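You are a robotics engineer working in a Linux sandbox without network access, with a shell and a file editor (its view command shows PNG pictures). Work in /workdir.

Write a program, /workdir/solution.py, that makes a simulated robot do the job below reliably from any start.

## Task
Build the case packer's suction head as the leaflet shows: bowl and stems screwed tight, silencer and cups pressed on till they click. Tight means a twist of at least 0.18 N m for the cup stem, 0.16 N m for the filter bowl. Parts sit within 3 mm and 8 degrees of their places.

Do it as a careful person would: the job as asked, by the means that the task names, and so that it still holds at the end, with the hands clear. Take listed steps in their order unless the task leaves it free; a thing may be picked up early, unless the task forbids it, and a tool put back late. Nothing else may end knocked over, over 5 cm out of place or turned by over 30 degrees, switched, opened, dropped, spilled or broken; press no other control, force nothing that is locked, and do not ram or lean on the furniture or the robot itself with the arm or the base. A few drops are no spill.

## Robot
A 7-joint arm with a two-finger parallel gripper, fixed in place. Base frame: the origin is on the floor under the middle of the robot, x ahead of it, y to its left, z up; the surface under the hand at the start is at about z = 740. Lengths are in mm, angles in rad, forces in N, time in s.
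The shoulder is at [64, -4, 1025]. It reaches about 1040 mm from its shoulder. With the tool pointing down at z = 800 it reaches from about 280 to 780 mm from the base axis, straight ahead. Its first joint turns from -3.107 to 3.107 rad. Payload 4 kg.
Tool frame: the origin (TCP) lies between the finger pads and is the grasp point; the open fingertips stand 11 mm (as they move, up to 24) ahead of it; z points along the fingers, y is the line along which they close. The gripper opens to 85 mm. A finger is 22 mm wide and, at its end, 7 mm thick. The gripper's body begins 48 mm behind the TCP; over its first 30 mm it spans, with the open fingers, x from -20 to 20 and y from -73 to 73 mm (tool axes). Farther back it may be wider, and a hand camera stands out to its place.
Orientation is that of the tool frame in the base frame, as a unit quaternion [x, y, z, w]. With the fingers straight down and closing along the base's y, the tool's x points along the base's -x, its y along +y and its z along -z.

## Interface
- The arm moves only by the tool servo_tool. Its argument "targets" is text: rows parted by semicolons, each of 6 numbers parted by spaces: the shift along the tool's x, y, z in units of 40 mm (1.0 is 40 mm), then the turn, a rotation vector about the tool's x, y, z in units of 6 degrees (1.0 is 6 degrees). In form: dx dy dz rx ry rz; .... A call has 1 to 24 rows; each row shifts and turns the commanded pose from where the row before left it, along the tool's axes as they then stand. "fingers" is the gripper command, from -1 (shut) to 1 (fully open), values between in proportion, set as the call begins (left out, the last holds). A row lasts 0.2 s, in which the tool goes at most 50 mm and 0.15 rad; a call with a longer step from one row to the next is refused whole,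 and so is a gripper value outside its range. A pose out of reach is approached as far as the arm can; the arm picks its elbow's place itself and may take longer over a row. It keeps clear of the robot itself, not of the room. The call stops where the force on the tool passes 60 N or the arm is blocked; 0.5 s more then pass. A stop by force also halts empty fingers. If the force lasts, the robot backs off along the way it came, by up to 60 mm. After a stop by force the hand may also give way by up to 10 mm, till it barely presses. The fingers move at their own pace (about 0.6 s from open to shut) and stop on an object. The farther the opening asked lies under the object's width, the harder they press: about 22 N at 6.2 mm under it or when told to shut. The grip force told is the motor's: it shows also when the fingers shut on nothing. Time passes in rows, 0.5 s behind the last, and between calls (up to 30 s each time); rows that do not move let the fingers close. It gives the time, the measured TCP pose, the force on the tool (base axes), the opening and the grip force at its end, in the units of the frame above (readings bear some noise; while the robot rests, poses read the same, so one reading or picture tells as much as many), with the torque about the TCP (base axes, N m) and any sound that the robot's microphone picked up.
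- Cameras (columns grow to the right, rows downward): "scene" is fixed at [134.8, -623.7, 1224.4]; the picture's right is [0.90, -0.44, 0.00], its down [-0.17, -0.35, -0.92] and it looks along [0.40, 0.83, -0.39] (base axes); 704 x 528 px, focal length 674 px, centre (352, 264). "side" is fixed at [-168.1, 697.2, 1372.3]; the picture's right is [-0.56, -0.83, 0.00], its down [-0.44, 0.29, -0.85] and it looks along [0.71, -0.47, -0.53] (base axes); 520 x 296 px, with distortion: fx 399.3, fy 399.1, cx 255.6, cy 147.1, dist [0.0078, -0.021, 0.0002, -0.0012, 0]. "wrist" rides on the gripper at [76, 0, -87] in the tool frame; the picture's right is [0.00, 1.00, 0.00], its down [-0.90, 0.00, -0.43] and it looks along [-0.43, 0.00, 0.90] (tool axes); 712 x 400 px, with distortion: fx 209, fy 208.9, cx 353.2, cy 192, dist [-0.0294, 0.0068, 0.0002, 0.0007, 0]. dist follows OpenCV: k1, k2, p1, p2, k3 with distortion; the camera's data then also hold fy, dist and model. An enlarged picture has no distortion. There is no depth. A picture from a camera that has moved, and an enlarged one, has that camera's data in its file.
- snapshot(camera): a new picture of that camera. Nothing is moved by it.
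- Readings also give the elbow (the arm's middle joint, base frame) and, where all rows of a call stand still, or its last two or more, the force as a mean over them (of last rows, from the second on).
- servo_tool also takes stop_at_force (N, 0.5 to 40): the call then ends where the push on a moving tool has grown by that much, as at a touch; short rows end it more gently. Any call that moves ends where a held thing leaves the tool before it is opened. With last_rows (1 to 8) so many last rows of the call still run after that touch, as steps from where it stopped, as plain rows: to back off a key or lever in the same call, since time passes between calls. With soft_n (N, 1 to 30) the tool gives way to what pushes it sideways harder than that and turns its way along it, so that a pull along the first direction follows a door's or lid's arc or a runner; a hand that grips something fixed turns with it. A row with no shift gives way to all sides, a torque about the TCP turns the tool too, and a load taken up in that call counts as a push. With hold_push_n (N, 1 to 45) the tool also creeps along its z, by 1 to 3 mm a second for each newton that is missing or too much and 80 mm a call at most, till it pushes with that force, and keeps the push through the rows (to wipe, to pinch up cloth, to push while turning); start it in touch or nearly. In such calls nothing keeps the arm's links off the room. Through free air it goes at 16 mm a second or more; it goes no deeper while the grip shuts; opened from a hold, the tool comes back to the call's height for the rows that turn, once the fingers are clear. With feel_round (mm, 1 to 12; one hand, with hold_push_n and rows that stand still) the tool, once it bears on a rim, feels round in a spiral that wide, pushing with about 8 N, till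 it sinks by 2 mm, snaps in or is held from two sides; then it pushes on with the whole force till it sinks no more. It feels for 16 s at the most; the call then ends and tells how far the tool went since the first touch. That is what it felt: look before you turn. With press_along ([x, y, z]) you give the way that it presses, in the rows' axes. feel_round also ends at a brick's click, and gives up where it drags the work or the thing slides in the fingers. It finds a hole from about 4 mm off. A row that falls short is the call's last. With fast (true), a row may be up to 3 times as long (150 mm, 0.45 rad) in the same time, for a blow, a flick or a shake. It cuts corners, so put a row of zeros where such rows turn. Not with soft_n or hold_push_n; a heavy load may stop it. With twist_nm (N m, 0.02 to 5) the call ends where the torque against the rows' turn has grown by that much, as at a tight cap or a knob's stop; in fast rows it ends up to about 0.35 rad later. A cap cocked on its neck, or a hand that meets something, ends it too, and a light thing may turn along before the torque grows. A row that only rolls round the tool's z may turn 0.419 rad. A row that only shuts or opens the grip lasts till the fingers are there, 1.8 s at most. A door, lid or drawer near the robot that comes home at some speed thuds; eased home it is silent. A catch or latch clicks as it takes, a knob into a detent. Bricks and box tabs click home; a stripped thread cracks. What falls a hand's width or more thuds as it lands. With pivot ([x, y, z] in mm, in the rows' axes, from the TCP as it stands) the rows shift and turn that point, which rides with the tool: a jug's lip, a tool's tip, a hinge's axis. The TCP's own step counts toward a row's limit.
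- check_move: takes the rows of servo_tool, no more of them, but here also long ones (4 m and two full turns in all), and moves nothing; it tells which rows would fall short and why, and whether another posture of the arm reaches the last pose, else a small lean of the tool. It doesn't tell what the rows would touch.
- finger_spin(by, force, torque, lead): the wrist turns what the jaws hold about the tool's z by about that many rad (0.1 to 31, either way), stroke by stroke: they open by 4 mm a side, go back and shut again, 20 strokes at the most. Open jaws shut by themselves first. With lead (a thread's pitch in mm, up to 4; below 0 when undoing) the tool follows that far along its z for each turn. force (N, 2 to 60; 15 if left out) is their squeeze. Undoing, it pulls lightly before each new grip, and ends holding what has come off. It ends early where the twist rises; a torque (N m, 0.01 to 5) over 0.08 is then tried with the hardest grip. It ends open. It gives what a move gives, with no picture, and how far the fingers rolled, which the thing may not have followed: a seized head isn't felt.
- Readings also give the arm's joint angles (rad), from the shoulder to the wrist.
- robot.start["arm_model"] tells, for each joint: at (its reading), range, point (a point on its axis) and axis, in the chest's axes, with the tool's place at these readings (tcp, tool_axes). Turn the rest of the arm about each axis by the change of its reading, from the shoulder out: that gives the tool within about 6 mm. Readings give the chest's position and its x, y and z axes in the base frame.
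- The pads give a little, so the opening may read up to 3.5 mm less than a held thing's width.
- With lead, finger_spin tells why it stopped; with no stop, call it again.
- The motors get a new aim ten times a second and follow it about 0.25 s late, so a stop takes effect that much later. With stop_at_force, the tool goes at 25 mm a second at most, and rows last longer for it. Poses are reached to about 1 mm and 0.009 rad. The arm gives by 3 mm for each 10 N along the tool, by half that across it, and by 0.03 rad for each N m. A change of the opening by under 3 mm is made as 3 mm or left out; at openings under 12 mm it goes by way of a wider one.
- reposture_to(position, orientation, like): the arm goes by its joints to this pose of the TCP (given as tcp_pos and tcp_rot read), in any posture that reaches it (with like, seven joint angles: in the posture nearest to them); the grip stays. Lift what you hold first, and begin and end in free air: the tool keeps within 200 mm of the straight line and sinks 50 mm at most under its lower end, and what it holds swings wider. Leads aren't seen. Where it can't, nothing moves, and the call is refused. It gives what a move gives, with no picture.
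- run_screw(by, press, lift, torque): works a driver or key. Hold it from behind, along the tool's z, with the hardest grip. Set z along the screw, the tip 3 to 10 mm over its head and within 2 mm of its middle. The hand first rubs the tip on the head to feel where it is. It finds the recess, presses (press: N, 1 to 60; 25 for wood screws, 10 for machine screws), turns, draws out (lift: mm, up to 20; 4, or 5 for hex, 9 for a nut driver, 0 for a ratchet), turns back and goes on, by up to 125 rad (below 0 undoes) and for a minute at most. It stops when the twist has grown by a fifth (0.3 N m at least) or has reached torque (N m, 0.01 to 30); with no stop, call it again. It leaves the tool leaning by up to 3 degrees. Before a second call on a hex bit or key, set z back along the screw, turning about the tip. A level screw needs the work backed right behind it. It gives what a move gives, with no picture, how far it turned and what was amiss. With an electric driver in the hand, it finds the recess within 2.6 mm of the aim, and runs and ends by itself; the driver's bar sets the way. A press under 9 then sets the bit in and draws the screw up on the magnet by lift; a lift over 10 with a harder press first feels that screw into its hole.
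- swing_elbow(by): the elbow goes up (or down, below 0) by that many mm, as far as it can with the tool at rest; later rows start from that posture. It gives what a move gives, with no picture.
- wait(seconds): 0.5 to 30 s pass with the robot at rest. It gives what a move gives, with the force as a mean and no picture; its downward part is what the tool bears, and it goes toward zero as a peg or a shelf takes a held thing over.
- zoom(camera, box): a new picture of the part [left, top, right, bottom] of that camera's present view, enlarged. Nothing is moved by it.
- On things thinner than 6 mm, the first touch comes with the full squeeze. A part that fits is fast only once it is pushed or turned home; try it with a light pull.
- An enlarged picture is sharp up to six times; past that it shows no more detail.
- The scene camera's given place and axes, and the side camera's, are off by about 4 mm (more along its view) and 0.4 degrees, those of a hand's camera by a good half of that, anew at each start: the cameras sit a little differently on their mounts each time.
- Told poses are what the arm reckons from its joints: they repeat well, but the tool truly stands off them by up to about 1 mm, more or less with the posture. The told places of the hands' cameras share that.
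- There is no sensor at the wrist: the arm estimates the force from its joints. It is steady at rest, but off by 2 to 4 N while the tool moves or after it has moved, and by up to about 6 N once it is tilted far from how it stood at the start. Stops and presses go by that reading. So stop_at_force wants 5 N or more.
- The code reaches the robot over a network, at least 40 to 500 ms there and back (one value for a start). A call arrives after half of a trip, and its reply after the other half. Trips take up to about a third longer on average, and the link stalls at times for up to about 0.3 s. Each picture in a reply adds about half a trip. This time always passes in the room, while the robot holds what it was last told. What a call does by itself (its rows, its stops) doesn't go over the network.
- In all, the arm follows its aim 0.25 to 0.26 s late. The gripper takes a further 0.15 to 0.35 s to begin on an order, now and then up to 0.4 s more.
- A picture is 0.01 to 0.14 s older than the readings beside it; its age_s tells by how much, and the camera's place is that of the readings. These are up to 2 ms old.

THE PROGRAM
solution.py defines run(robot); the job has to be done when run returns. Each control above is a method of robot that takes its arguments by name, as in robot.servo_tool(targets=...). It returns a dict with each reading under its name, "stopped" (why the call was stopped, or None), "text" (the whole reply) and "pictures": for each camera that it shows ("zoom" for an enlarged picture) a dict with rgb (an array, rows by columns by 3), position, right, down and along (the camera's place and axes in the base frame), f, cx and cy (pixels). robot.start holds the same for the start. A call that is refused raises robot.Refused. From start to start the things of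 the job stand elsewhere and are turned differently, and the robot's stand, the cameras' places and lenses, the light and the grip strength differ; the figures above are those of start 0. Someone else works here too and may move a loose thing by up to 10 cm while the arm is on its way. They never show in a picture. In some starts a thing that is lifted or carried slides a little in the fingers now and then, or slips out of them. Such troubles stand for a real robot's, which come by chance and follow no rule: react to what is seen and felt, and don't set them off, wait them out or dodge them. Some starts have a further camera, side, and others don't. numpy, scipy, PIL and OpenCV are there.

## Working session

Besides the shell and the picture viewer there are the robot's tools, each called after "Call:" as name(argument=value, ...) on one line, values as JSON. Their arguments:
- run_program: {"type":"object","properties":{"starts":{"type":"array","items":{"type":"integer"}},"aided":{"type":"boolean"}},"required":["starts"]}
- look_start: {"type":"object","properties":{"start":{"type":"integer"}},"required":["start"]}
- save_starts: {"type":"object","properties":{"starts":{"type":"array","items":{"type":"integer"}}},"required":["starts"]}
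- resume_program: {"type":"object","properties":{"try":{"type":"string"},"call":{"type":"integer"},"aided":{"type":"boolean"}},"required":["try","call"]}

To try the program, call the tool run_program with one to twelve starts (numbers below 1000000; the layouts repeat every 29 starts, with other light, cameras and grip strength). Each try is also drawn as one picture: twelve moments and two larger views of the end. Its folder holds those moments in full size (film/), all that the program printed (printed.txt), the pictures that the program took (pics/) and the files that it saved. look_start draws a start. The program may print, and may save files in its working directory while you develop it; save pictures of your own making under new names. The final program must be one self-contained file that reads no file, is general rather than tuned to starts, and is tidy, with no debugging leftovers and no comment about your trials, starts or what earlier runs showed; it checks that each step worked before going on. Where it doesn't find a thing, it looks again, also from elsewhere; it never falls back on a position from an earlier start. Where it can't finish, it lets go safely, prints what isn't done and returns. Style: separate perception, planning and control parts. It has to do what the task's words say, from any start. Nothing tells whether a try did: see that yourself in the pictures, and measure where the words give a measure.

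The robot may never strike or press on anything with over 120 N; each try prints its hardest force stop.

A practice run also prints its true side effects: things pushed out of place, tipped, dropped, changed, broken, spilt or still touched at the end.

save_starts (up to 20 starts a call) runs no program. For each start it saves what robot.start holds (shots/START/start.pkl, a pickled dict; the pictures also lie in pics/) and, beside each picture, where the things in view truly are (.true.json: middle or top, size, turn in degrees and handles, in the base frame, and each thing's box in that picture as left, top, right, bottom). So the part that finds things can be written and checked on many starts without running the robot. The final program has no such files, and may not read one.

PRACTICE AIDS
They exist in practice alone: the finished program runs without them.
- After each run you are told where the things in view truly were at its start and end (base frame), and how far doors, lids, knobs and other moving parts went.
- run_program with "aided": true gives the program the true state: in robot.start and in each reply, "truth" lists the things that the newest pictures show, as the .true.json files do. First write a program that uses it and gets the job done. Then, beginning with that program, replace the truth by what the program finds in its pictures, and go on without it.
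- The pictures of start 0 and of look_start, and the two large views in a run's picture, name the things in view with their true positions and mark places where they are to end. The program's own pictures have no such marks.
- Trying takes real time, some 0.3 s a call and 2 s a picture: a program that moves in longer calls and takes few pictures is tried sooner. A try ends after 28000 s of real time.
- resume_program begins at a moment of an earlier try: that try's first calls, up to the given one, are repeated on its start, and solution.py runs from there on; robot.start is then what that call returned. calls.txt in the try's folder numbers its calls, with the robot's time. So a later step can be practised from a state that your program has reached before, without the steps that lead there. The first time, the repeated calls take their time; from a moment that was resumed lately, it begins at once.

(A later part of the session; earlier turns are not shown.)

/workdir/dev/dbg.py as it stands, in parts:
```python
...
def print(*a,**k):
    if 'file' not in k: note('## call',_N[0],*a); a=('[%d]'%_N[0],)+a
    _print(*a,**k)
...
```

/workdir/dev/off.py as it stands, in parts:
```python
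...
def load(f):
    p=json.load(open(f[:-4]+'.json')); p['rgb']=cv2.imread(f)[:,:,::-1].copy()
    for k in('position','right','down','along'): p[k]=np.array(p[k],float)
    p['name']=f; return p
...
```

```bash
cd /workdir; cat dev/src/h_arm.py; cat dev/ol.py; cat dev/pv.py; dmesg 2>/dev/null | tail -5; cat /sys/fs/cgroup/memory.events 2>/dev/null; cat /sys/fs/cgroup/memory.max /sys/fs/cgroup/memory.peak 2>/dev/null
```

```text
# ======================================================================================
# Control
# ======================================================================================


class Setback(Exception):
    """A step did not work out, but may be tried again."""


class OutOfReach(Setback):
    """The arm did not get to a pose."""


class Failure(Exception):
    """The job can't go on."""


class Arm:
    """Moves the arm and the fingers and takes pictures."""

    ROW_SHIFT, ROW_TURN, ROW_ROLL, ROWS_PER_CALL = 48.0, 0.146, 0.4, 24

    def __init__(self, robot):
        self.robot = robot
        self.mount = np.zeros(6)
        self.sounds = []
        self.holding = False
        self.read(robot.start)
        wide = View(robot.start["pictures"]["wrist"], self.pose, self.opening)
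        self.lens, self.picture_size = wide.K, wide.size
        self.camera_axes = self.R.T @ wide.axes
        self.camera_bias = wide.origin - self.p - self.R @ CAMERA_IN_TOOL

    def read(self, reply):
        self.p, self.R = np.array(reply["tcp_pos"], float), Rotation.from_quat(reply["tcp_rot"]).as_matrix()
        self.opening, self.squeeze = float(reply["grip_width"]), float(reply["grasp_force"])
        self.joints = np.array(reply["joint angles"], float)

    def call(self, tool, **arguments):
        try:
            reply = getattr(self.robot, tool)(**arguments)
        except self.robot.Refused as refusal:
            raise OutOfReach(str(refusal)) from refusal
        if "tcp_pos" in reply:
            self.read(reply)
        if reply.get("heard"):
            self.sounds.append(str(reply["heard"]))
        return reply

    @property
    def pose(self):
        yaw = np.arctan2(-self.R[0, 1], self.R[1, 1])
        return Pose(self.p, yaw, np.arctan2(self.R[:, 2] @ heading(yaw), -self.R[2, 2]))

    @property
    def latched(self):
        """Whether a push fit has been heard to click home, and not to come off since."""
        heard = " ".join(self.sounds)
        return heard.rfind("snap") > heard.rfind("pop")

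    @property
    def grips(self):
        """Whether the fingers press on something."""
        return self.opening > 5.0 and self.squeeze > 0.7

    def miss(self, pose):
        """How far the tool is from the pose, in mm and in rad."""
        return norm(pose.p - self.p), Rotation.from_matrix(self.R.T @ pose.R).magnitude()

    def run_rows(self, rows, **options):
        """Runs rows of shifts (mm) and turns (rad); returns why it stopped early, if it did."""
        units = np.repeat([40.0, np.radians(6)], 3)
        for first in range(0, len(rows), self.ROWS_PER_CALL):
            text = "; ".join(" ".join(f"{value:.5f}" for value in row / units)
                             for row in rows[first:first + self.ROWS_PER_CALL])
            stopped = self.call("servo_tool", targets=text, **options)["stopped"]
            if self.holding and ("left the tool" in (stopped or "") or self.opening < 5.0):
                raise Setback("the part slipped in the fingers")
            if stopped:
                return stopped
        return None

    def follow(self, poses, step=ROW_SHIFT, **options):
        p, R, rows = self.p, self.R, []
        for pose in poses:
            shift, turn = pose.p - p, Rotation.from_matrix(R.T @ pose.R).as_rotvec()
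            if norm(shift) > 0.5 or norm(turn) > 0.005 or pose is poses[-1]:
                count = int(max(norm(shift) / step, norm(turn) / self.ROW_TURN)) + 1
                rows += [np.r_[shift @ R @ rot(turn * i / count), turn] / count for i in range(count)]
                p, R = pose.p, pose.R
        return self.run_rows(rows, **options)

    def travel(self, route, tolerance=3.0, **options):
        """Follows the route through free air and corrects what is left at its end."""
        goal = route[-1]
        stopped = self.follow(route, **options)
        for _ in range(2):
            distance, angle = self.miss(goal)
            if distance > 20 or angle > 0.15 or (distance < tolerance and angle < 0.01 + 0.005 * tolerance):
                break
            stopped = self.follow([goal], stop_at_force=10.0)
        distance, angle = self.miss(goal)
        if distance > tolerance + 2.5 or angle > 0.06:
            raise OutOfReach(stopped or "the arm did not get to a pose")

    def feel_along(self, poses, force=6.0, step=1.6):
        """Creeps through the poses; tells whether it touched something on the way."""
        return self.follow(poses, step, stop_at_force=force) is not None

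    def creep(self, poses):
        """Goes through the poses at a pace that stops at a touch; tells whether it got to the last."""
        for way in (poses, poses[-1:]):
            touched = self.feel_along(way, force=8.0, step=5.0)
            if self.miss(poses[-1])[0] < (2.0 if touched else 4.0):
                return True
        return False

    def grip(self, opening):
        self.run_rows([np.zeros(6)], fingers=finger_command(opening))

    def grip_lightly(self, opening):
        """Closes on a soft thing; the fingers may overshoot, and it takes a moment to spring back."""
        for _ in range(3):
            self.grip(opening)
            self.wait(2.0)
            if self.grips and self.opening > opening - 0.7:
                return
            self.grip(opening + 9)
            self.wait(1.0)
        self.grip(opening)
        self.wait(2.0)

    def release(self, opening):
        self.holding = False
        self.grip(opening)

    def press(self, force, seconds, **options):
        """Pushes along the fingers with that force."""
        self.run_rows([np.zeros(6)] * round(seconds / 0.2), hold_push_n=force, **options)

    def spin(self, pitch, torque):
        """Screws in for a while; tells whether the twist stopped it."""
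        self.holding = False
        stopped = self.call("finger_spin", by=31.0, force=20, torque=torque, lead=pitch)["stopped"] or ""
        return "rose to the torque" in stopped or "turns too hard" in stopped

    def unwind(self, yaw):
        """Rolls the open hand back to that yaw, the way that keeps the last joint off its limits."""
        roll = self.joints[6] + wrap(roll_of(self.pose) - self.joints[6]) - roll_of(replace(self.pose, yaw=yaw))
        count = int(abs(roll) / self.ROW_ROLL) + 1
        self.run_rows([np.r_[np.zeros(5), roll / count]] * count)

    def untwist(self):
        """Puts the elbow back up where the arm's joints have wound toward their limits."""
        plain = joints_for(self.pose)
        if plain is not None and np.abs(self.joints - plain).max() < 0.5:
            return
        for z in (980.0, 1010.0, 1040.0, 1000.0):
            pose = within_reach(Pose(self.p, easy_yaw(self.p)).at_height(z), 640.0)
            with suppress(OutOfReach):
                self.call("reposture_to", position=pose.p.tolist(), like=joints_for(pose).tolist(),
                          orientation=Rotation.from_matrix(pose.R).as_quat().tolist())
                return

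    def wait(self, seconds):
        self.call("wait", seconds=seconds)

    def view(self, picture):
        """The picture as a view; its camera also tells where the tool has settled since the last move."""
        position = np.array(picture["position"], float) - self.camera_bias
        self.R = np.stack([picture[axis] for axis in ("right", "down", "along")], 1) @ self.camera_axes.T
        self.p = position - self.R @ CAMERA_IN_TOOL
        return View({**picture, "position": position}, self.pose, self.opening, self.mount)

    def look(self):
        return self.view(self.call("snapshot", camera="wrist")["pictures"]["wrist"])

    def look_at(self, points):
        """An enlarged view that takes in the points."""
        local = ((points - self.p) @ self.R - CAMERA_IN_TOOL) @ self.camera_axes
        pixels = local[:, :2] / np.maximum(local[:, 2:], 10.0) * self.lens[0, 0] + self.lens[:2, 2]
        low, high = np.clip(pixels.min(0), 0, self.picture_size), np.clip(pixels.max(0), 0, self.picture_size)
        half = self.picture_size / 2 * np.clip(((high - low + 8) / self.picture_size).max(), 1 / 6, 0.98)
        centre = np.clip((low + high) / 2, half, self.picture_size - half)
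        box = [int(round(value)) for value in (*(centre - half), *(centre + half))]
        return self.view(self.call("zoom", camera="wrist", box=box)["pictures"]["zoom"])


def finger_command(opening):
    return float(np.clip(2 * opening / WIDE_OPEN - 1, -1, 1))


# offline loader: exec the program's sections
import sys,pickle,glob,json,re,time; sys.path.insert(0,'/workdir/dev')
for _f in sorted(glob.glob('/workdir/dev/src/*.py')): exec(compile(open(_f).read(),_f,'exec'))
from lm import mont
np.set_printoptions(precision=2,suppress=True,linewidth=170)
def pose_of(p,R):
    yaw=np.arctan2(-R[0,1],R[1,1]); z=R[:,2]; return Pose(np.array(p,float),yaw,np.arctan2(z@heading(yaw),-z[2]))
def views(run,pat='.*',mount=np.zeros(6)):
    out=[]
    for e in pickle.load(open(glob.glob(f'/workdir/runs/{run}*/log.pkl')[0],'rb')):
        if re.fullmatch(pat,str(e[0])):
            v=View(e[1],pose_of(e[2],e[3]),e[4],mount); v.name=e[0]; out.append(v)
    return out
def edge(im,mask,c=(255,255,0)):
    im=im.copy(); m=mask.astype('u1'); im[cv2.dilate(m,np.ones((3,3)))>m]=c; return im
def dots(im,uv,c=(255,255,0),r=.8):
    for u in np.reshape(uv,(-1,2)):
        if abs(u).max()<3000: cv2.circle(im,tuple((u*16).astype(int).tolist()),int(r*16),c,-1,cv2.LINE_AA,4)
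    return im
KINDS={k.name:k for k in KIT+(STUD,COLLAR,PIN,HEX_NIPPLE)}
def rundir(run): return sorted(glob.glob(f'/workdir/runs/{run}*'))[0]
@lru_cache(None)
def bias(run):
    P=pickle.load(open(rundir(run)+'/pics.pkl','rb'))
    if 'bias' in P[0]: return P[0]['bias']
    if int(run[:3])<20: return 0
    st=pickle.load(open('/workdir/shots/%s/start.pkl'%rundir(run).split('start')[-1],'rb'))
    return np.array(st['pictures']['wrist']['position'])-st['tcp_pos']-Rotation.from_quat(st['tcp_rot']).as_matrix()@CAMERA_IN_TOOL
def pics(run,pat='.*',idx=None):
    out=[]
    for i,e in enumerate(pickle.load(open(rundir(run)+'/pics.pkl','rb'))):
        if (idx is None or i in idx) and re.search(pat,e['name']):
            pic=dict(e['pic']); pic['rgb']=cv2.imdecode(pic['rgb'],1); pic['position']=np.array(pic['position'])-bias(run)
            v=View(pic,pose_of(e['p'],e['R']),e['w'],e['mount']); v.name='%d c%d %s'%(i,e['n'],e['name'][8:30]); v.e=e; v.i=i
            v.fits=[(Part(KINDS[f[0]],f[2],f[3]),Part(KINDS[f[0]],f[4],f[5]),f[6],f[1]) for f in e['fits']]
            out.append(v)
    return out
def room_of(run):
    d=pickle.load(open(rundir(run)+'/room.pkl','rb'))
    return Room(Plate(*d['plate']),[Box(*b) for b in d['furniture']],d['table']),d['mount']
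def overlay(v,parts,im=None,c=(255,255,0),r=.8):
    im=v.rgb.copy() if im is None else im
    for p in parts: dots(im,v.project(outline(p,v)[0]),c,r)
    return im
def crop(v,im,pts,m=20,k=None):
    uv=v.project(pts); lo=np.maximum(uv.min(0)-m,0).astype(int); hi=np.minimum(uv.max(0)+m,v.size).astype(int)
    return im[lo[1]:hi[1],lo[0]:hi[0]]
# usage: pv.py run cols width (regex | i,j,k) [raw] -> /tmp/m.png
exec(open('/workdir/dev/ol.py').read())
import os
if os.path.exists('/tmp/m.png'): os.remove('/tmp/m.png')
run,cols,w,sel=sys.argv[1],int(sys.argv[2]),int(sys.argv[3]),sys.argv[4]
vs=pics(run,idx=[int(x) for x in sel.split(',')]) if re.fullmatch(r'[\d,]+',sel) else pics(run,sel)
out=[]
for v in vs:
    im=v.rgb.copy()
    if len(sys.argv)<6:
        for f,c in zip(v.fits,[(255,255,0),(255,0,255),(0,255,0),(255,128,0)]*3): overlay(v,[f[1]],im,c)
    out.append((v.name+' '+' '.join('%.2f'%f[2] for f in v.fits),im))
mont('/tmp/m.png',cols,w,out); print(len(out))
```

```bash
cd /workdir; cat runs/025_start33/printed.txt | tail; python dev/pv.py 025_start33 4 480 0,3,6,9,12,15,18,21,24,26,28,30 raw
```

```text
[83] Stopped: the plate was not found.
[85] Not mounted: filter element, filter bowl, silencer, spacer ring, spacer ring, spacer ring, spacer ring, cup stem, cup stem, cup stem, cup stem, dust strainer, dust strainer, dust strainer, dust strainer, suction cup, suction cup, suction cup, suction cup.
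real 815 s, cpu 68 s
12
```

View /tmp/m.png

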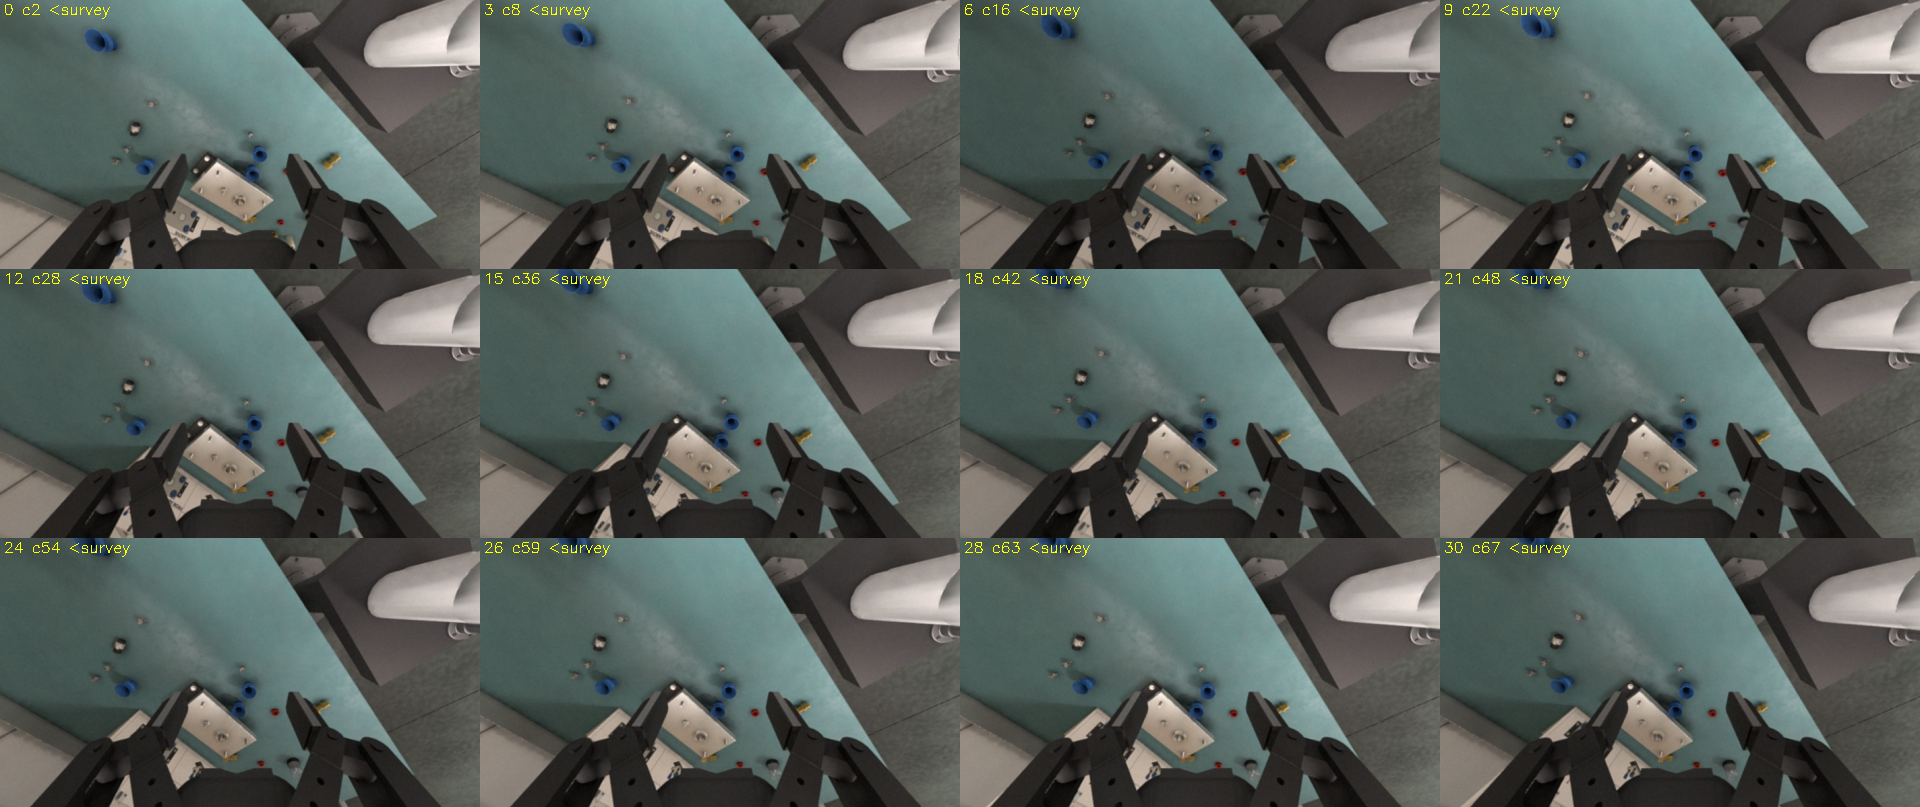

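```bash
cd /workdir; head -12 runs/025_start33/log.txt | cut -c1-420; tail -4 runs/025_start33/log.txt | cut -c1-420; grep -n "def survey_poses" -A32 dev/src/g_plan.py; grep -n "def sweep" -A25 dev/src/g_plan.py
```

```text
1 servo overview<survey {'fingers': 1.0, 'n': 15} 2.3 | [372.2, -171.4, 1018.6] | F: [0.4, -0.5, 1.1] | T: [0.22, 0.22, 0.02] | w: 85.1 | g: 0.0 | q: [-1.199, 1.175, -2.135, 1.752, 1.026, 2.047, 3.06] | out of reach, approached as far as the arm can: row 6 (row 6: joint 6, 7 at its end (1 is at the shoulder); short by 15.0 mm and 0.052 rad)
2 snapshot overview<survey pic 0 
3 servo overview<survey {'fingers': 1.0, 'n': 14} 3.6 | [371.3, -170.6, 1018.9] | F: [1.6, -0.7, 0.9] | T: [0.27, 0.32, 0.03] | w: 85.1 | g: 0.1 | q: [-1.197, 1.173, -2.135, 1.754, 1.025, 2.049, 3.063] | out of reach, approached as far as the arm can: row 1 (row 1: joint 6, 7 at its end (1 is at the shoulder); short by 8.0 mm and 0.122 rad)
4 snapshot overview<survey pic 1 
5 servo overview<survey {'fingers': 1.0, 'n': 18} 4.8 | [371.7, -169.6, 1017.8] | F: [0.7, -0.5, 1.1] | T: [0.24, 0.18, 0.03] | w: 85.1 | g: 0.0 | q: [-1.194, 1.175, -2.135, 1.758, 1.026, 2.049, 3.067] | out of reach, approached as far as the arm can: row 1 (row 1: joint 6, 7 at its end (1 is at the shoulder); short by 7.0 mm and 0.122 rad)
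6 snapshot overview<survey pic 2 
7 servo overview<survey {'fingers': 1.0, 'n': 23} 6.0 | [371.9, -166.6, 1017.7] | F: [-0.2, -1.7, 0.2] | T: [0.37, -0.03, 0.09] | w: 85.1 | g: 0.0 | q: [-1.189, 1.173, -2.135, 1.761, 1.023, 2.046, 3.065] | out of reach, approached as far as the arm can: row 1 (row 1: joint 6, 7 at its end (1 is at the shoulder); short by 12.0 mm and 0.122 rad)
8 snapshot overview<survey pic 3 
9 servo overview<survey {'fingers': 1.0, 'n': 24} 7.2 | [371.7, -163.2, 1016.7] | F: [0.3, -1.3, -0.7] | T: [0.36, 0.05, 0.02] | w: 85.1 | g: 0.1 | q: [-1.185, 1.173, -2.14, 1.775, 1.025, 2.04, 3.067] | out of reach, approached as far as the arm can: row 1 (row 1: joint 6, 7 at its end (1 is at the shoulder); short by 17.0 mm and 0.122 rad)
10 servo overview<survey {'fingers': 1.0, 'n': 3} 8.0 | [371.7, -163.3, 1016.8] | F: [0.3, -1.3, -0.7] | T: [0.36, 0.03, 0.04] | w: 85.1 | g: 0.0 | q: [-1.187, 1.173, -2.14, 1.775, 1.025, 2.04, 3.067] | out of reach, approached as far as the arm can: row 1 (row 1: joint 6, 7 at its end (1 is at the shoulder); short by 24.0 mm and 0.14 rad)
11 snapshot overview<survey pic 4 
12 servo overview<survey {'fingers': 1.0, 'n': 24} 9.1 | [372.3, -161.7, 1016.7] | F: [0.0, -1.7, -0.2] | T: [0.39, 0.01, 0.0] | w: 85.1 | g: 0.2 | q: [-1.183, 1.173, -2.138, 1.775, 1.023, 2.039, 3.065] | out of reach, approached as far as the arm can: row 1 (row 1: joint 6, 7 at its end (1 is at the shoulder); short by 14.0 mm and 0.122 rad)
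## call 83 Stopped: the plate was not found.
84 servo withdraw {'n': 1} 166.2 | [373.2, -130.4, 998.7] | F: [-0.4, -0.8, 1.3] | T: [0.26, 0.09, 0.15] | w: 85.1 | g: 0.1 | q: [-1.089, 1.216, -2.162, 1.859, 1.03, 2.044, 3.061]
85 servo withdraw {'n': 1} 167.5 | [372.4, -129.4, 999.4] | F: [0.1, -2.3, 0.9] | T: [0.5, 0.12, 0.17] | w: 85.1 | g: 0.0 | q: [-1.084, 1.215, -2.157, 1.848, 1.021, 2.049, 3.061]
## call 85 Not mounted: filter element, filter bowl, silencer, spacer ring, spacer ring, spacer ring, spacer ring, cup stem, cup stem, cup stem, cup stem, dust strainer, dust strainer, dust strainer, dust strainer, suction cup, suction cup, suction cup, suction cup.
407:def survey_poses(start, staggered=False):
408-    """Two arcs of views over the table, beginning on the side where the hand is."""
409-    side = 1.0 if start.p[1] > 0 else -1.0
410-    arcs = (((430.0, -8, (62, 31, 0, -31, -62)), (725.0, -27, (-50, -30, -10, 10, 30, 50))) if not staggered else
411-            ((420.0, 6, (48, 16, -16, -48)), (600.0, -10, (-60, -40, -20, 0, 20, 40, 60)),
412-             (760.0, -32, (40, 20, 0, -20, -40))))
413-    spots = [(radius * heading(side * np.radians(azimuth)) + 1090 * UP, np.radians(tilt))
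414-             for radius, tilt, azimuths in arcs for azimuth in azimuths]
415-    return [within_reach(camera_at(spot, easy_yaw(spot), tilt)) for spot, tilt in spots]
416-
417-
418-def calibration_poses(plate):
419-    """Views of the plate from two heights and all round, the camera always over the plate."""
420-    poses = []
421-    for roll, height in ((-90, 235), (-45, 160), (0, 235), (45, 160), (90, 235)):
422-        yaw = easy_yaw(plate.point((0.0, 0.0))) + np.radians(roll)
423-        behind = -0.45 * PLATE_HALF * heading(yaw - plate.yaw)[:2]
424-        poses.append(within_reach(camera_at(plate.point(behind, height), yaw)))
425-    return poses
426-
427-
428-def plan_looks(room, point):
429-    """Poses for wide views of a place from two sides."""
430-    poses = []
431-    for roll in (0.55, -0.55):
432-        options = []
433-        for height in (270.0, 320.0):
434-            for tilt in np.radians([-10, -22, -34]):
435-                for back in (0.0, 70.0, 140.0):
436-                    yaw = easy_yaw(point) + roll
437-                    spot = np.array([*point[:2], TABLE_Z + height]) + (back - 30) * heading(yaw)
438-                    pose = camera_at(spot, yaw, tilt)
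439-                    if reachable(pose):
349:def sweep(start, goal):
350-    """Poses a row apart that swing the wrist round the arm's base from start to goal."""
351-    def polar(pose):
352-        wrist = wrist_of(pose)
353-        return np.array([norm(wrist[:2]), np.arctan2(wrist[1], wrist[0]), pose.p[2], roll_of(pose), pose.tilt])
354-
355-    def pose_at(share):
356-        radius, azimuth, z, roll, tilt = first + share * (last - first)
357-        pose = Pose(SHOULDER + radius * heading(azimuth), np.pi + azimuth + roll, tilt)
358-        return pose.shifted(WRIST_TO_TCP * pose.R[:, 2]).at_height(z)
359-
360-    first, last = polar(start), polar(goal)
361-    rough = [pose_at(share) for share in np.linspace(0, 1, 9)]
362-    count = 8 * max(max(norm(b.p - a.p) / 45, np.hypot(b.yaw - a.yaw, b.tilt - a.tilt) / 0.135)
363-                    for a, b in zip(rough, rough[1:]))
364-    return [pose_at(share) for share in np.linspace(0, 1, int(count) + 2)[1:]]
365-
366-
367-def plan_route(room, start, goal, opening, held=None):
368-    """Up, across and down to the goal, no higher than it takes to pass over everything."""
369-    best_gap, best = -np.inf, None
370-    for z in [goal.p[2]] + [z for z in np.arange(800.0, 1020.0, 30.0) if z > goal.p[2] + 10]:
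371-        ends = [pose if pose.p[2] >= z else within_reach(pose.at_height(z)) for pose in (start, goal)]
372-        routes = [sweep(*ends)]
373-        if z > 900:
374-            middle = routes[0][len(routes[0]) // 2]
```

```bash
cd /workdir; python - <<'E'
import pickle,numpy as np
np.set_printoptions(precision=2,suppress=True,linewidth=170)
for s in range(20):
    st=pickle.load(open(f'shots/{s}/start.pkl','rb'))
    print(s,st['tcp_pos'],np.array(st['tcp_rot']),np.array(st['joint angles']),st['elbow'],st['chest position'])
E
for r in runs/024_start* runs/025_start*; do echo -n "$r "; head -1 $r/log.txt | sed 's/.*| q: //' | cut -c1-150; done; sed -n 1,60p dev/src/g_plan.py
```

```text
0 [320.1, 290.8, 1049.1] [-0.  1.  0.  0.] [ 0.76  0.21 -0.09  1.62  0.02  1.32  2.29] [126.1, 56.1, 1437.1] [0.1, -0.2, 1024.6]
1 [384.8, -286.7, 1043.2] [0. 1. 0. 0.] [-0.61  0.3   0.16  1.5  -0.05  1.34 -2.37] [162.1, -77.0, 1426.1] [0.1, 0.1, 1024.8]
2 [440.3, 131.7, 1041.1] [0. 1. 0. 0.] [-0.41  0.43 -1.08  1.57  0.38  1.37  2.43] [211.0, -74.9, 1410.1] [-0.0, 0.1, 1024.9]
3 [458.3, -174.9, 1085.7] [ 0.  1. -0.  0.] [ 0.    0.31  0.59  1.4  -0.17  1.48 -2.55] [192.9, -6.0, 1424.1] [0.0, -0.0, 1024.9]
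4 [485.0, 250.9, 1049.7] [0. 1. 0. 0.] [ 0.3   0.48 -0.38  1.25  0.18  1.44  2.47] [245.0, 51.9, 1398.9] [-0.1, -0.1, 1024.8]
5 [434.8, 150.4, 1097.6] [ 0.  1.  0. -0.] [-0.37  0.41 -1.15  1.42  0.37  1.55  2.4 ] [209.1, -67.8, 1413.0] [-0.1, -0.0, 1024.8]
6 [456.7, 53.4, 1064.6] [0. 1. 0. 0.] [-0.62  0.41 -1.1   1.52  0.36  1.44  2.64] [184.9, -101.1, 1413.9] [-0.0, -0.0, 1024.8]
7 [440.9, 131.0, 1101.4] [0. 1. 0. 0.] [-0.45  0.43 -1.21  1.41  0.4   1.57  2.42] [210.1, -83.0, 1409.0] [0.2, -0.2, 1024.8]
8 [437.0, 141.9, 1093.7] [ 0.  1. -0.  0.] [-0.4   0.42 -1.16  1.43  0.38  1.54  2.41] [208.0, -72.9, 1412.1] [-0.1, -0.1, 1024.7]
9 [445.2, 238.7, 1093.2] [0. 1. 0. 0.] [ 0.32  0.36 -0.36  1.28  0.13  1.52  2.48] [201.9, 39.9, 1418.9] [-0.1, -0.1, 1024.7]
10 [467.2, 8.5, 1104.0] [0. 1. 0. 0.] [-0.8   0.57 -1.46  1.39  0.57  1.66  2.56] [208.0, -167.1, 1382.1] [0.2, 0.1, 1024.8]
11 [447.5, 106.1, 1113.1] [0. 1. 0. 0.] [-0.5   0.42 -1.19  1.38  0.39  1.6   2.5 ] [199.9, -88.1, 1412.1] [-0.0, -0.2, 1024.6]
12 [410.6, 84.7, 1102.6] [ 0.  1.  0. -0.] [-0.75  0.4  -1.43  1.53  0.4   1.55  2.47] [169.0, -116.0, 1414.2] [-0.1, 0.1, 1024.8]
13 [447.7, 106.2, 1113.3] [0. 1. 0. 0.] [-0.5   0.42 -1.19  1.38  0.39  1.59  2.5 ] [200.0, -88.1, 1411.9] [0.1, 0.0, 1024.7]
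14 [307.4, 341.9, 1009.4] [0. 1. 0. 0.] [ 0.92  0.3  -0.03  1.61  0.01  1.22  2.19] [141.2, 97.1, 1426.0] [0.0, 0.1, 1024.8]
15 [459.0, 25.0, 1060.6] [0. 1. 0. 0.] [-0.79  0.75 -1.66  1.53  0.75  1.66  2.32] [250.1, -208.0, 1337.9] [-0.0, 0.0, 1024.9]
16 [467.9, 275.0, 1006.2] [0. 1. 0. 0.] [ 0.43  0.48 -0.26  1.37  0.12  1.3   2.45] [238.9, 76.1, 1398.1] [0.1, -0.1, 1024.9]
17 [450.3, -114.1, 1035.6] [0. 1. 0. 0.] [ 0.17  0.27  0.6   1.62 -0.16  1.3  -2.69] [175.0, 13.0, 1428.9] [-0.0, -0.2, 1024.8]
18 [432.5, -157.0, 1078.1] [0. 1. 0. 0.] [-0.04  0.23  0.48  1.51 -0.1   1.42 -2.63] [157.9, -10.2, 1433.8] [0.1, -0.1, 1024.8]
19 [354.8, -293.8, 1106.3] [-0.  1. -0.  0.] [-0.54  0.24  0.33  1.39 -0.08  1.52 -2.28] [145.8, -59.0, 1432.9] [-0.0, 0.1, 1024.9]
runs/024_start10 [0.361, 0.112, -0.927, 1.984, 0.127, 0.953, -0.136]
runs/024_start11 [0.37, 0.117, -0.911, 1.977, 0.124, 0.96, -0.124]
runs/024_start12 [0.365, 0.119, -0.925, 1.977, 0.134, 0.958, -0.14]
runs/024_start13 [0.37, 0.115, -0.911, 1.976, 0.122, 0.962, -0.12]
runs/024_start14 [1.236, 0.049, 0.031, 2.0, -0.005, 0.956, 0.01]
runs/024_start15 [0.22, 0.138, -1.086, 1.984, 0.166, 0.956, -0.171]
runs/024_start16 [1.031, 0.054, -0.187, 2.0, 0.016, 0.946, -0.012]
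runs/024_start17 [-0.579, 0.038, 0.667, 2.021, -0.035, 0.949, 0.052]
runs/024_start6 [0.476, 0.096, -0.787, 1.983, 0.094, 0.955, -0.098]
runs/024_start7 [0.372, 0.115, -0.913, 1.977, 0.124, 0.96, -0.122]
runs/024_start8 [0.386, 0.103, -0.888, 1.984, 0.112, 0.949, -0.113]
runs/024_start9 [0.878, 0.063, -0.353, 1.993, 0.031, 0.948, -0.037]
runs/025_start11 [0.37, 0.115, -0.909, 1.979, 0.12, 0.956, -0.126]
runs/025_start18 [-0.665, 0.04, 0.583, 2.018, -0.035, 0.953, 0.052]
runs/025_start19 [-0.911, 0.042, 0.323, 2.011, -0.023, 0.953, 0.033]
runs/025_start29 [1.105, 0.054, -0.113, 2.0, 0.01, 0.949, -0.009]
runs/025_start30 [-0.668, 0.037, 0.574, 2.021, -0.03, 0.949, 0.044]
runs/025_start31 [-0.661, 0.035, 0.583, 2.023, -0.03, 0.946, 0.044]
runs/025_start32 [-1.216, 0.049, -0.002, 2.002, 0.003, 0.951, 0.002]
runs/025_start33 [-1.199, 1.175, -2.135, 1.752, 1.026, 2.047, 3.06] | out of reach, approached as far as the arm can: row 6 (row 6: joint 6, 7 at its end (1 is at the 
runs/025_start34 [-1.243, 0.049, -0.03, 2.0, 0.003, 0.953, 0.002]
runs/025_start35 [0.424, 0.101, -0.848, 1.983, 0.11, 0.951, -0.108]
runs/025_start7 [0.367, 0.108, -0.913, 1.983, 0.119, 0.953, -0.117]
runs/025_start8 [0.389, 0.108, -0.888, 1.981, 0.115, 0.956, -0.12]
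# ======================================================================================
# Planning
# ======================================================================================


@dataclass(frozen=True)
class Handling:
    """How a kind of part is gripped."""
    width: float        # the opening that the fingers read on it
    height: float       # where on the standing part the pads bear
    overlap: float      # how far the fingertips reach past that place
    lying_height: float  # the same on the lying part
    give: float = 4.5   # how much less than that width they may read


HANDLING = {
    ELEMENT: Handling(23.4, 29.0, 9.0, 20.0),
    BOWL: Handling(45.2, 25.0, 11.0, 24.0),
    SILENCER: Handling(18.0, 25.0, 9.0, 20.0),
    RING: Handling(23.5, 6.0, 4.5, 4.0),
    STEM: Handling(25.6, 14.0, 8.5, 15.0),
    STRAINER: Handling(12.0, 15.5, 5.0, 10.0),
    CUP: Handling(38.0, 33.0, 9.0, 27.0, give=15.0),
}
LIGHT_GRIP = 36.0   # the opening that holds a cup and leaves it round enough to go on its stem
TIP_CLEARANCE = 1.5
MOVE = 4.0      # the cost of setting a part down and taking it anew
LEAN_RANGE = np.radians([-62, 42])
TOPPLING_SLANT = 0.86
MAX_ROLL = 1.75


@lru_cache(maxsize=None)
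def hand_points(opening):
    return np.vstack([box.surface(6.0 if box.half[0] < 12 else 10.0) for box in finger_boxes(opening)]
                     + [box.surface(17.0) for box in BODY_BOXES])


def wrist_of(pose):
    return pose.p - WRIST_TO_TCP * pose.R[:, 2] - SHOULDER


def easy_yaw(point):
    """The yaw that leaves the last joint in the middle of its range: the camera on the far side."""
    return np.pi + np.arctan2(point[1] - SHOULDER[1], point[0] - SHOULDER[0])


def roll_of(pose):
    return wrap(pose.yaw - easy_yaw(SHOULDER + wrist_of(pose)))


def joints_for(pose):
    """The joint angles with the elbow straight up, or None out of the arm's range."""
    wrist = wrist_of(pose)
    cosine = (wrist @ wrist - UPPER_ARM ** 2 - FOREARM ** 2) / (2 * UPPER_ARM * FOREARM)
    if abs(cosine) > 1:
        return None
    base, elbow = np.arctan2(wrist[1], wrist[0]), np.arccos(cosine)
    shoulder = (np.arctan2(norm(wrist[:2]), wrist[2])
                - np.arctan2(FOREARM * np.sin(elbow), UPPER_ARM + FOREARM * cosine))
```

Call:
save_starts(starts=[33,31,34])

```text
shots/33: start.pkl, pics/000_scene.true.json, pics/000_wrist.true.json, pics/000_side.true.json
shots/31: start.pkl, pics/000_scene.true.json, pics/000_wrist.true.json, pics/000_side.true.json
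shots/34: start.pkl, pics/000_scene.true.json, pics/000_wrist.true.json, pics/000_side.true.json
```

```bash
cd /workdir; cat runs/025_start31/printed.txt | tail -20; grep -n "DONE\|^## " runs/025_start31/log.txt | cut -c1-150; cat dev/lg.sh
```

```text
[272] Setback: the part slipped in the fingers.
[286] Setback: the part slipped in the fingers.
[350] Setback: the part slipped in the fingers.
[402] Setback: the part slipped in the fingers.
[558] The suction head is built.
real 2246 s, cpu 151 s
115:   work_through DONE filter element (28.0, 0.0) t=288 real=893 (51.2s)
149:   work_through DONE filter bowl (28.0, 0.0) t=418 real=994 (101.5s)
200:   work_through DONE silencer (-36.0, 0.0) t=474 real=1044 (49.3s)
227:   work_through DONE spacer ring (88.0, 43.0) t=497 real=1068 (24.3s)
254:   work_through DONE spacer ring (88.0, -43.0) t=522 real=1090 (22.0s)
281:   work_through DONE spacer ring (-88.0, 43.0) t=549 real=1115 (24.5s)
308:   work_through DONE spacer ring (-88.0, -43.0) t=574 real=1139 (24.8s)
364:   work_through DONE cup stem (88.0, 43.0) t=758 real=1274 (134.5s)
420:   work_through DONE cup stem (88.0, -43.0) t=944 real=1405 (130.7s)
476:## call 272 Setback: the part slipped in the fingers.
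501:## call 286 Setback: the part slipped in the fingers.
562:   work_through DONE cup stem (-88.0, 43.0) t=1227 real=1639 (234.6s)
620:## call 350 Setback: the part slipped in the fingers.
702:   work_through DONE cup stem (-88.0, -43.0) t=1530 real=1917 (277.7s)
715:## call 402 Setback: the part slipped in the fingers.
721:   work_through DONE dust strainer (88.0, 43.0) t=1548 real=1934 (16.9s)
748:   work_through DONE dust strainer (88.0, -43.0) t=1571 real=1956 (22.8s)
775:   work_through DONE dust strainer (-88.0, 43.0) t=1597 real=1981 (24.7s)
822:   work_through DONE dust strainer (-88.0, -43.0) t=1641 real=2021 (40.3s)
860:   work_through DONE suction cup (88.0, 43.0) t=1683 real=2064 (42.7s)
898:   work_through DONE suction cup (88.0, -43.0) t=1730 real=2113 (49.2s)
937:   work_through DONE suction cup (-88.0, 43.0) t=1776 real=2158 (44.9s)
1005:   work_through DONE suction cup (-88.0, -43.0) t=1848 real=2242 (83.9s)
1008:## call 558 The suction head is built.
#!/bin/bash
# lg.sh run from to [width]  (call numbers)
awk -v a=$2 -v b=$3 '/^[0-9]+ /{n=$1} n>=a&&n<=b' /workdir/runs/$1*/log.txt | sed -E 's/ \| q: \[[^]]*\]//; s/np.float64//g; s/array//g; s/np.(True|False)_/\1/g; s/<<module>//; s/<_run_code//; s/travel<travel/travel/; s/ \| T: \[[^]]*\]//; s/(<[a-z_]+)(<[a-z_]+)+/\1/; s/ \([0-9.]+s\)$//; s/: the force on the tool changed.*/ FORCE/; s/.stop_at_force./saf/; s/suction |spacer |filter |dust |cup (stem)/\1/; s/  +/ /g; s/, / /g' | cut -c1-${4:-170}
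```

```bash
cd /workdir; python - <<'E'
import pickle,numpy as np
for s in (33,31,34):
    st=pickle.load(open(f'shots/{s}/start.pkl','rb'))
    print(s,st['tcp_pos'],np.array(st['tcp_rot']),np.array(st['joint angles']),st['elbow'],st['chest position'])
E
dev/lg.sh 025_start31 394 408 200
```

```text
33 [459.8, -8.4, 1034.6] [0.001 1.    0.    0.   ] [-0.799  0.454 -1.152  1.599  0.422  1.367  2.737] [178.9, -135.1, 1404.6] [0.0, 0.1, 1024.9]
31 [495.2, -204.2, 1003.6] [0. 1. 0. 0.] [-2.000e-03  4.960e-01  7.030e-01  1.443e+00 -3.230e-01  1.319e+00
 -2.417e+00] [264.0, -7.0, 1393.0] [-0.0, 0.0, 1024.9]
34 [301.2, -348.5, 1005.8] [0.002 1.    0.    0.   ] [-0.918  0.311  0.068  1.618 -0.023  1.215 -2.155] [134.0, -105.9, 1425.0] [-0.1, -0.0, 1024.7]
394 servo confirm<fasten {'n': 3} 1529.7 | [688.7 -188.6 890.7] | F: [0.3 -1.2 -0.8] | w: 34.8 | g: 0.1
395 zoom examine<confirm pic 121 
 fit stem 2 at [ 687.12 -188.1 820.24] d_tool [-0.02 -0.48 4.76] turn 0.0 match 0.94 seen 1.00
 fit stem 3 at [ 687.51 -188.2 820.99] d_tool [ 0.4 -0.01 -0.75] turn 0.0 match 0.93 seen 1.00
 examine rise -0.0
 work_through DONE stem (-88.0 -43.0) t=1530 real=1917
 choose strainer [ 510. -275. 750.] up roll 0 tilt 0 lean 0 end 0 slack 16 aside 0
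396 servo travel<close_in {'fingers': -0.34 'n': 9} 1533.9 | [510.6 -275.7 799.2] | F: [0.3 -2.2 0.1] | w: 28.1 | g: 0.1
397 zoom close_in<fetch pic 122 
 fit strainer 2 at [ 510.97 -274.38 749.5 ] d_tool [-0.07 -1.22 -0. ] turn 0.0 match 0.92 seen 1.00
398 servo creep<reach {saf: 8.0 'n': 6} 1536.8 | [511.0 -274.4 775.2] | F: [-0.5 -0.9 1.5] | w: 28.1 | g: 0.0
399 servo grip<grasp {'fingers': -1.0 'n': 1} 1538.2 | [511.0 -274.4 775.5] | F: [-0.5 -0.8 1.3] | w: 11.5 | g: 44.2
400 servo take<fetch {'n': 1} 1539.6 | [510.6 -274.5 798.8] | F: [1.6 0.4 -0.8] | w: 11.5 | g: 43.4
401 zoom measure_held<take pic 123 
 fit strainer 2 at [ 510.67 -274.27 772.52] d_tool [-0.22 0.15 0. ] turn 0.0 match 0.98 seen 0.51
 fit strainer 3 at [ 510.84 -274.41 772.84] d_tool [-0. 0.18 -0.32] turn 0.7 match 0.98 seen 0.50
 measure_held True held [-0.14 0.15 26. ] [-0. -0. -1.]
402 servo travel<align {'n': 11} 1542.8 | [577.2 -140.3 909.7] | F: [-0.8 -1.5 0.6] | w: 0.0 | g: 35.7 | heard: thud | stopped in row 7: the held thing left the tool; the commanded pose is now the mea
## call 402 Setback: the part slipped in the fingers.
403 wait wait<resume {'seconds': 2.0} 1545.7 | [577.2 -140.4 909.7] | F: [-1.4 -1.5 0.1] | w: 0.0 | g: 35.4
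404 servo travel<revisit {'fingers': -0.25 'n': 4} 1547.5 | [601.9 -11.6 909.6] | F: [0.5 -1.7 0.8] | w: 31.8 | g: 0.2
405 zoom examine<revisit pic 124 
 fit strainer 2 at [601.94 -12.58 846.87] d_tool [0.01 0.71 4.53] turn 0.0 match 0.59 seen 1.00
 examine rise -0.4
 work_through DONE strainer (88.0 43.0) t=1548 real=1934
 choose strainer [ 517. -136. 750.] up roll 15 tilt 0 lean 0 end 0 slack 16 aside 0
406 servo travel<close_in {'fingers': -0.34 'n': 6} 1550.8 | [517.6 -136.4 799.5] | F: [0.1 -1.0 -0.1] | w: 28.1 | g: 0.0
407 zoom close_in<fetch pic 125 
 fit strainer 2 at [ 517.64 -134.15 749.5 ] d_tool [ 0.87 -1.68 -0. ] turn 0.0 match 1.00 seen 1.00
408 servo creep<reach {saf: 8.0 'n': 6} 1553.7 | [518.6 -134.1 775.0] | F: [0.4 -1.0 0.9] | w: 28.1 | g: 0.1
```

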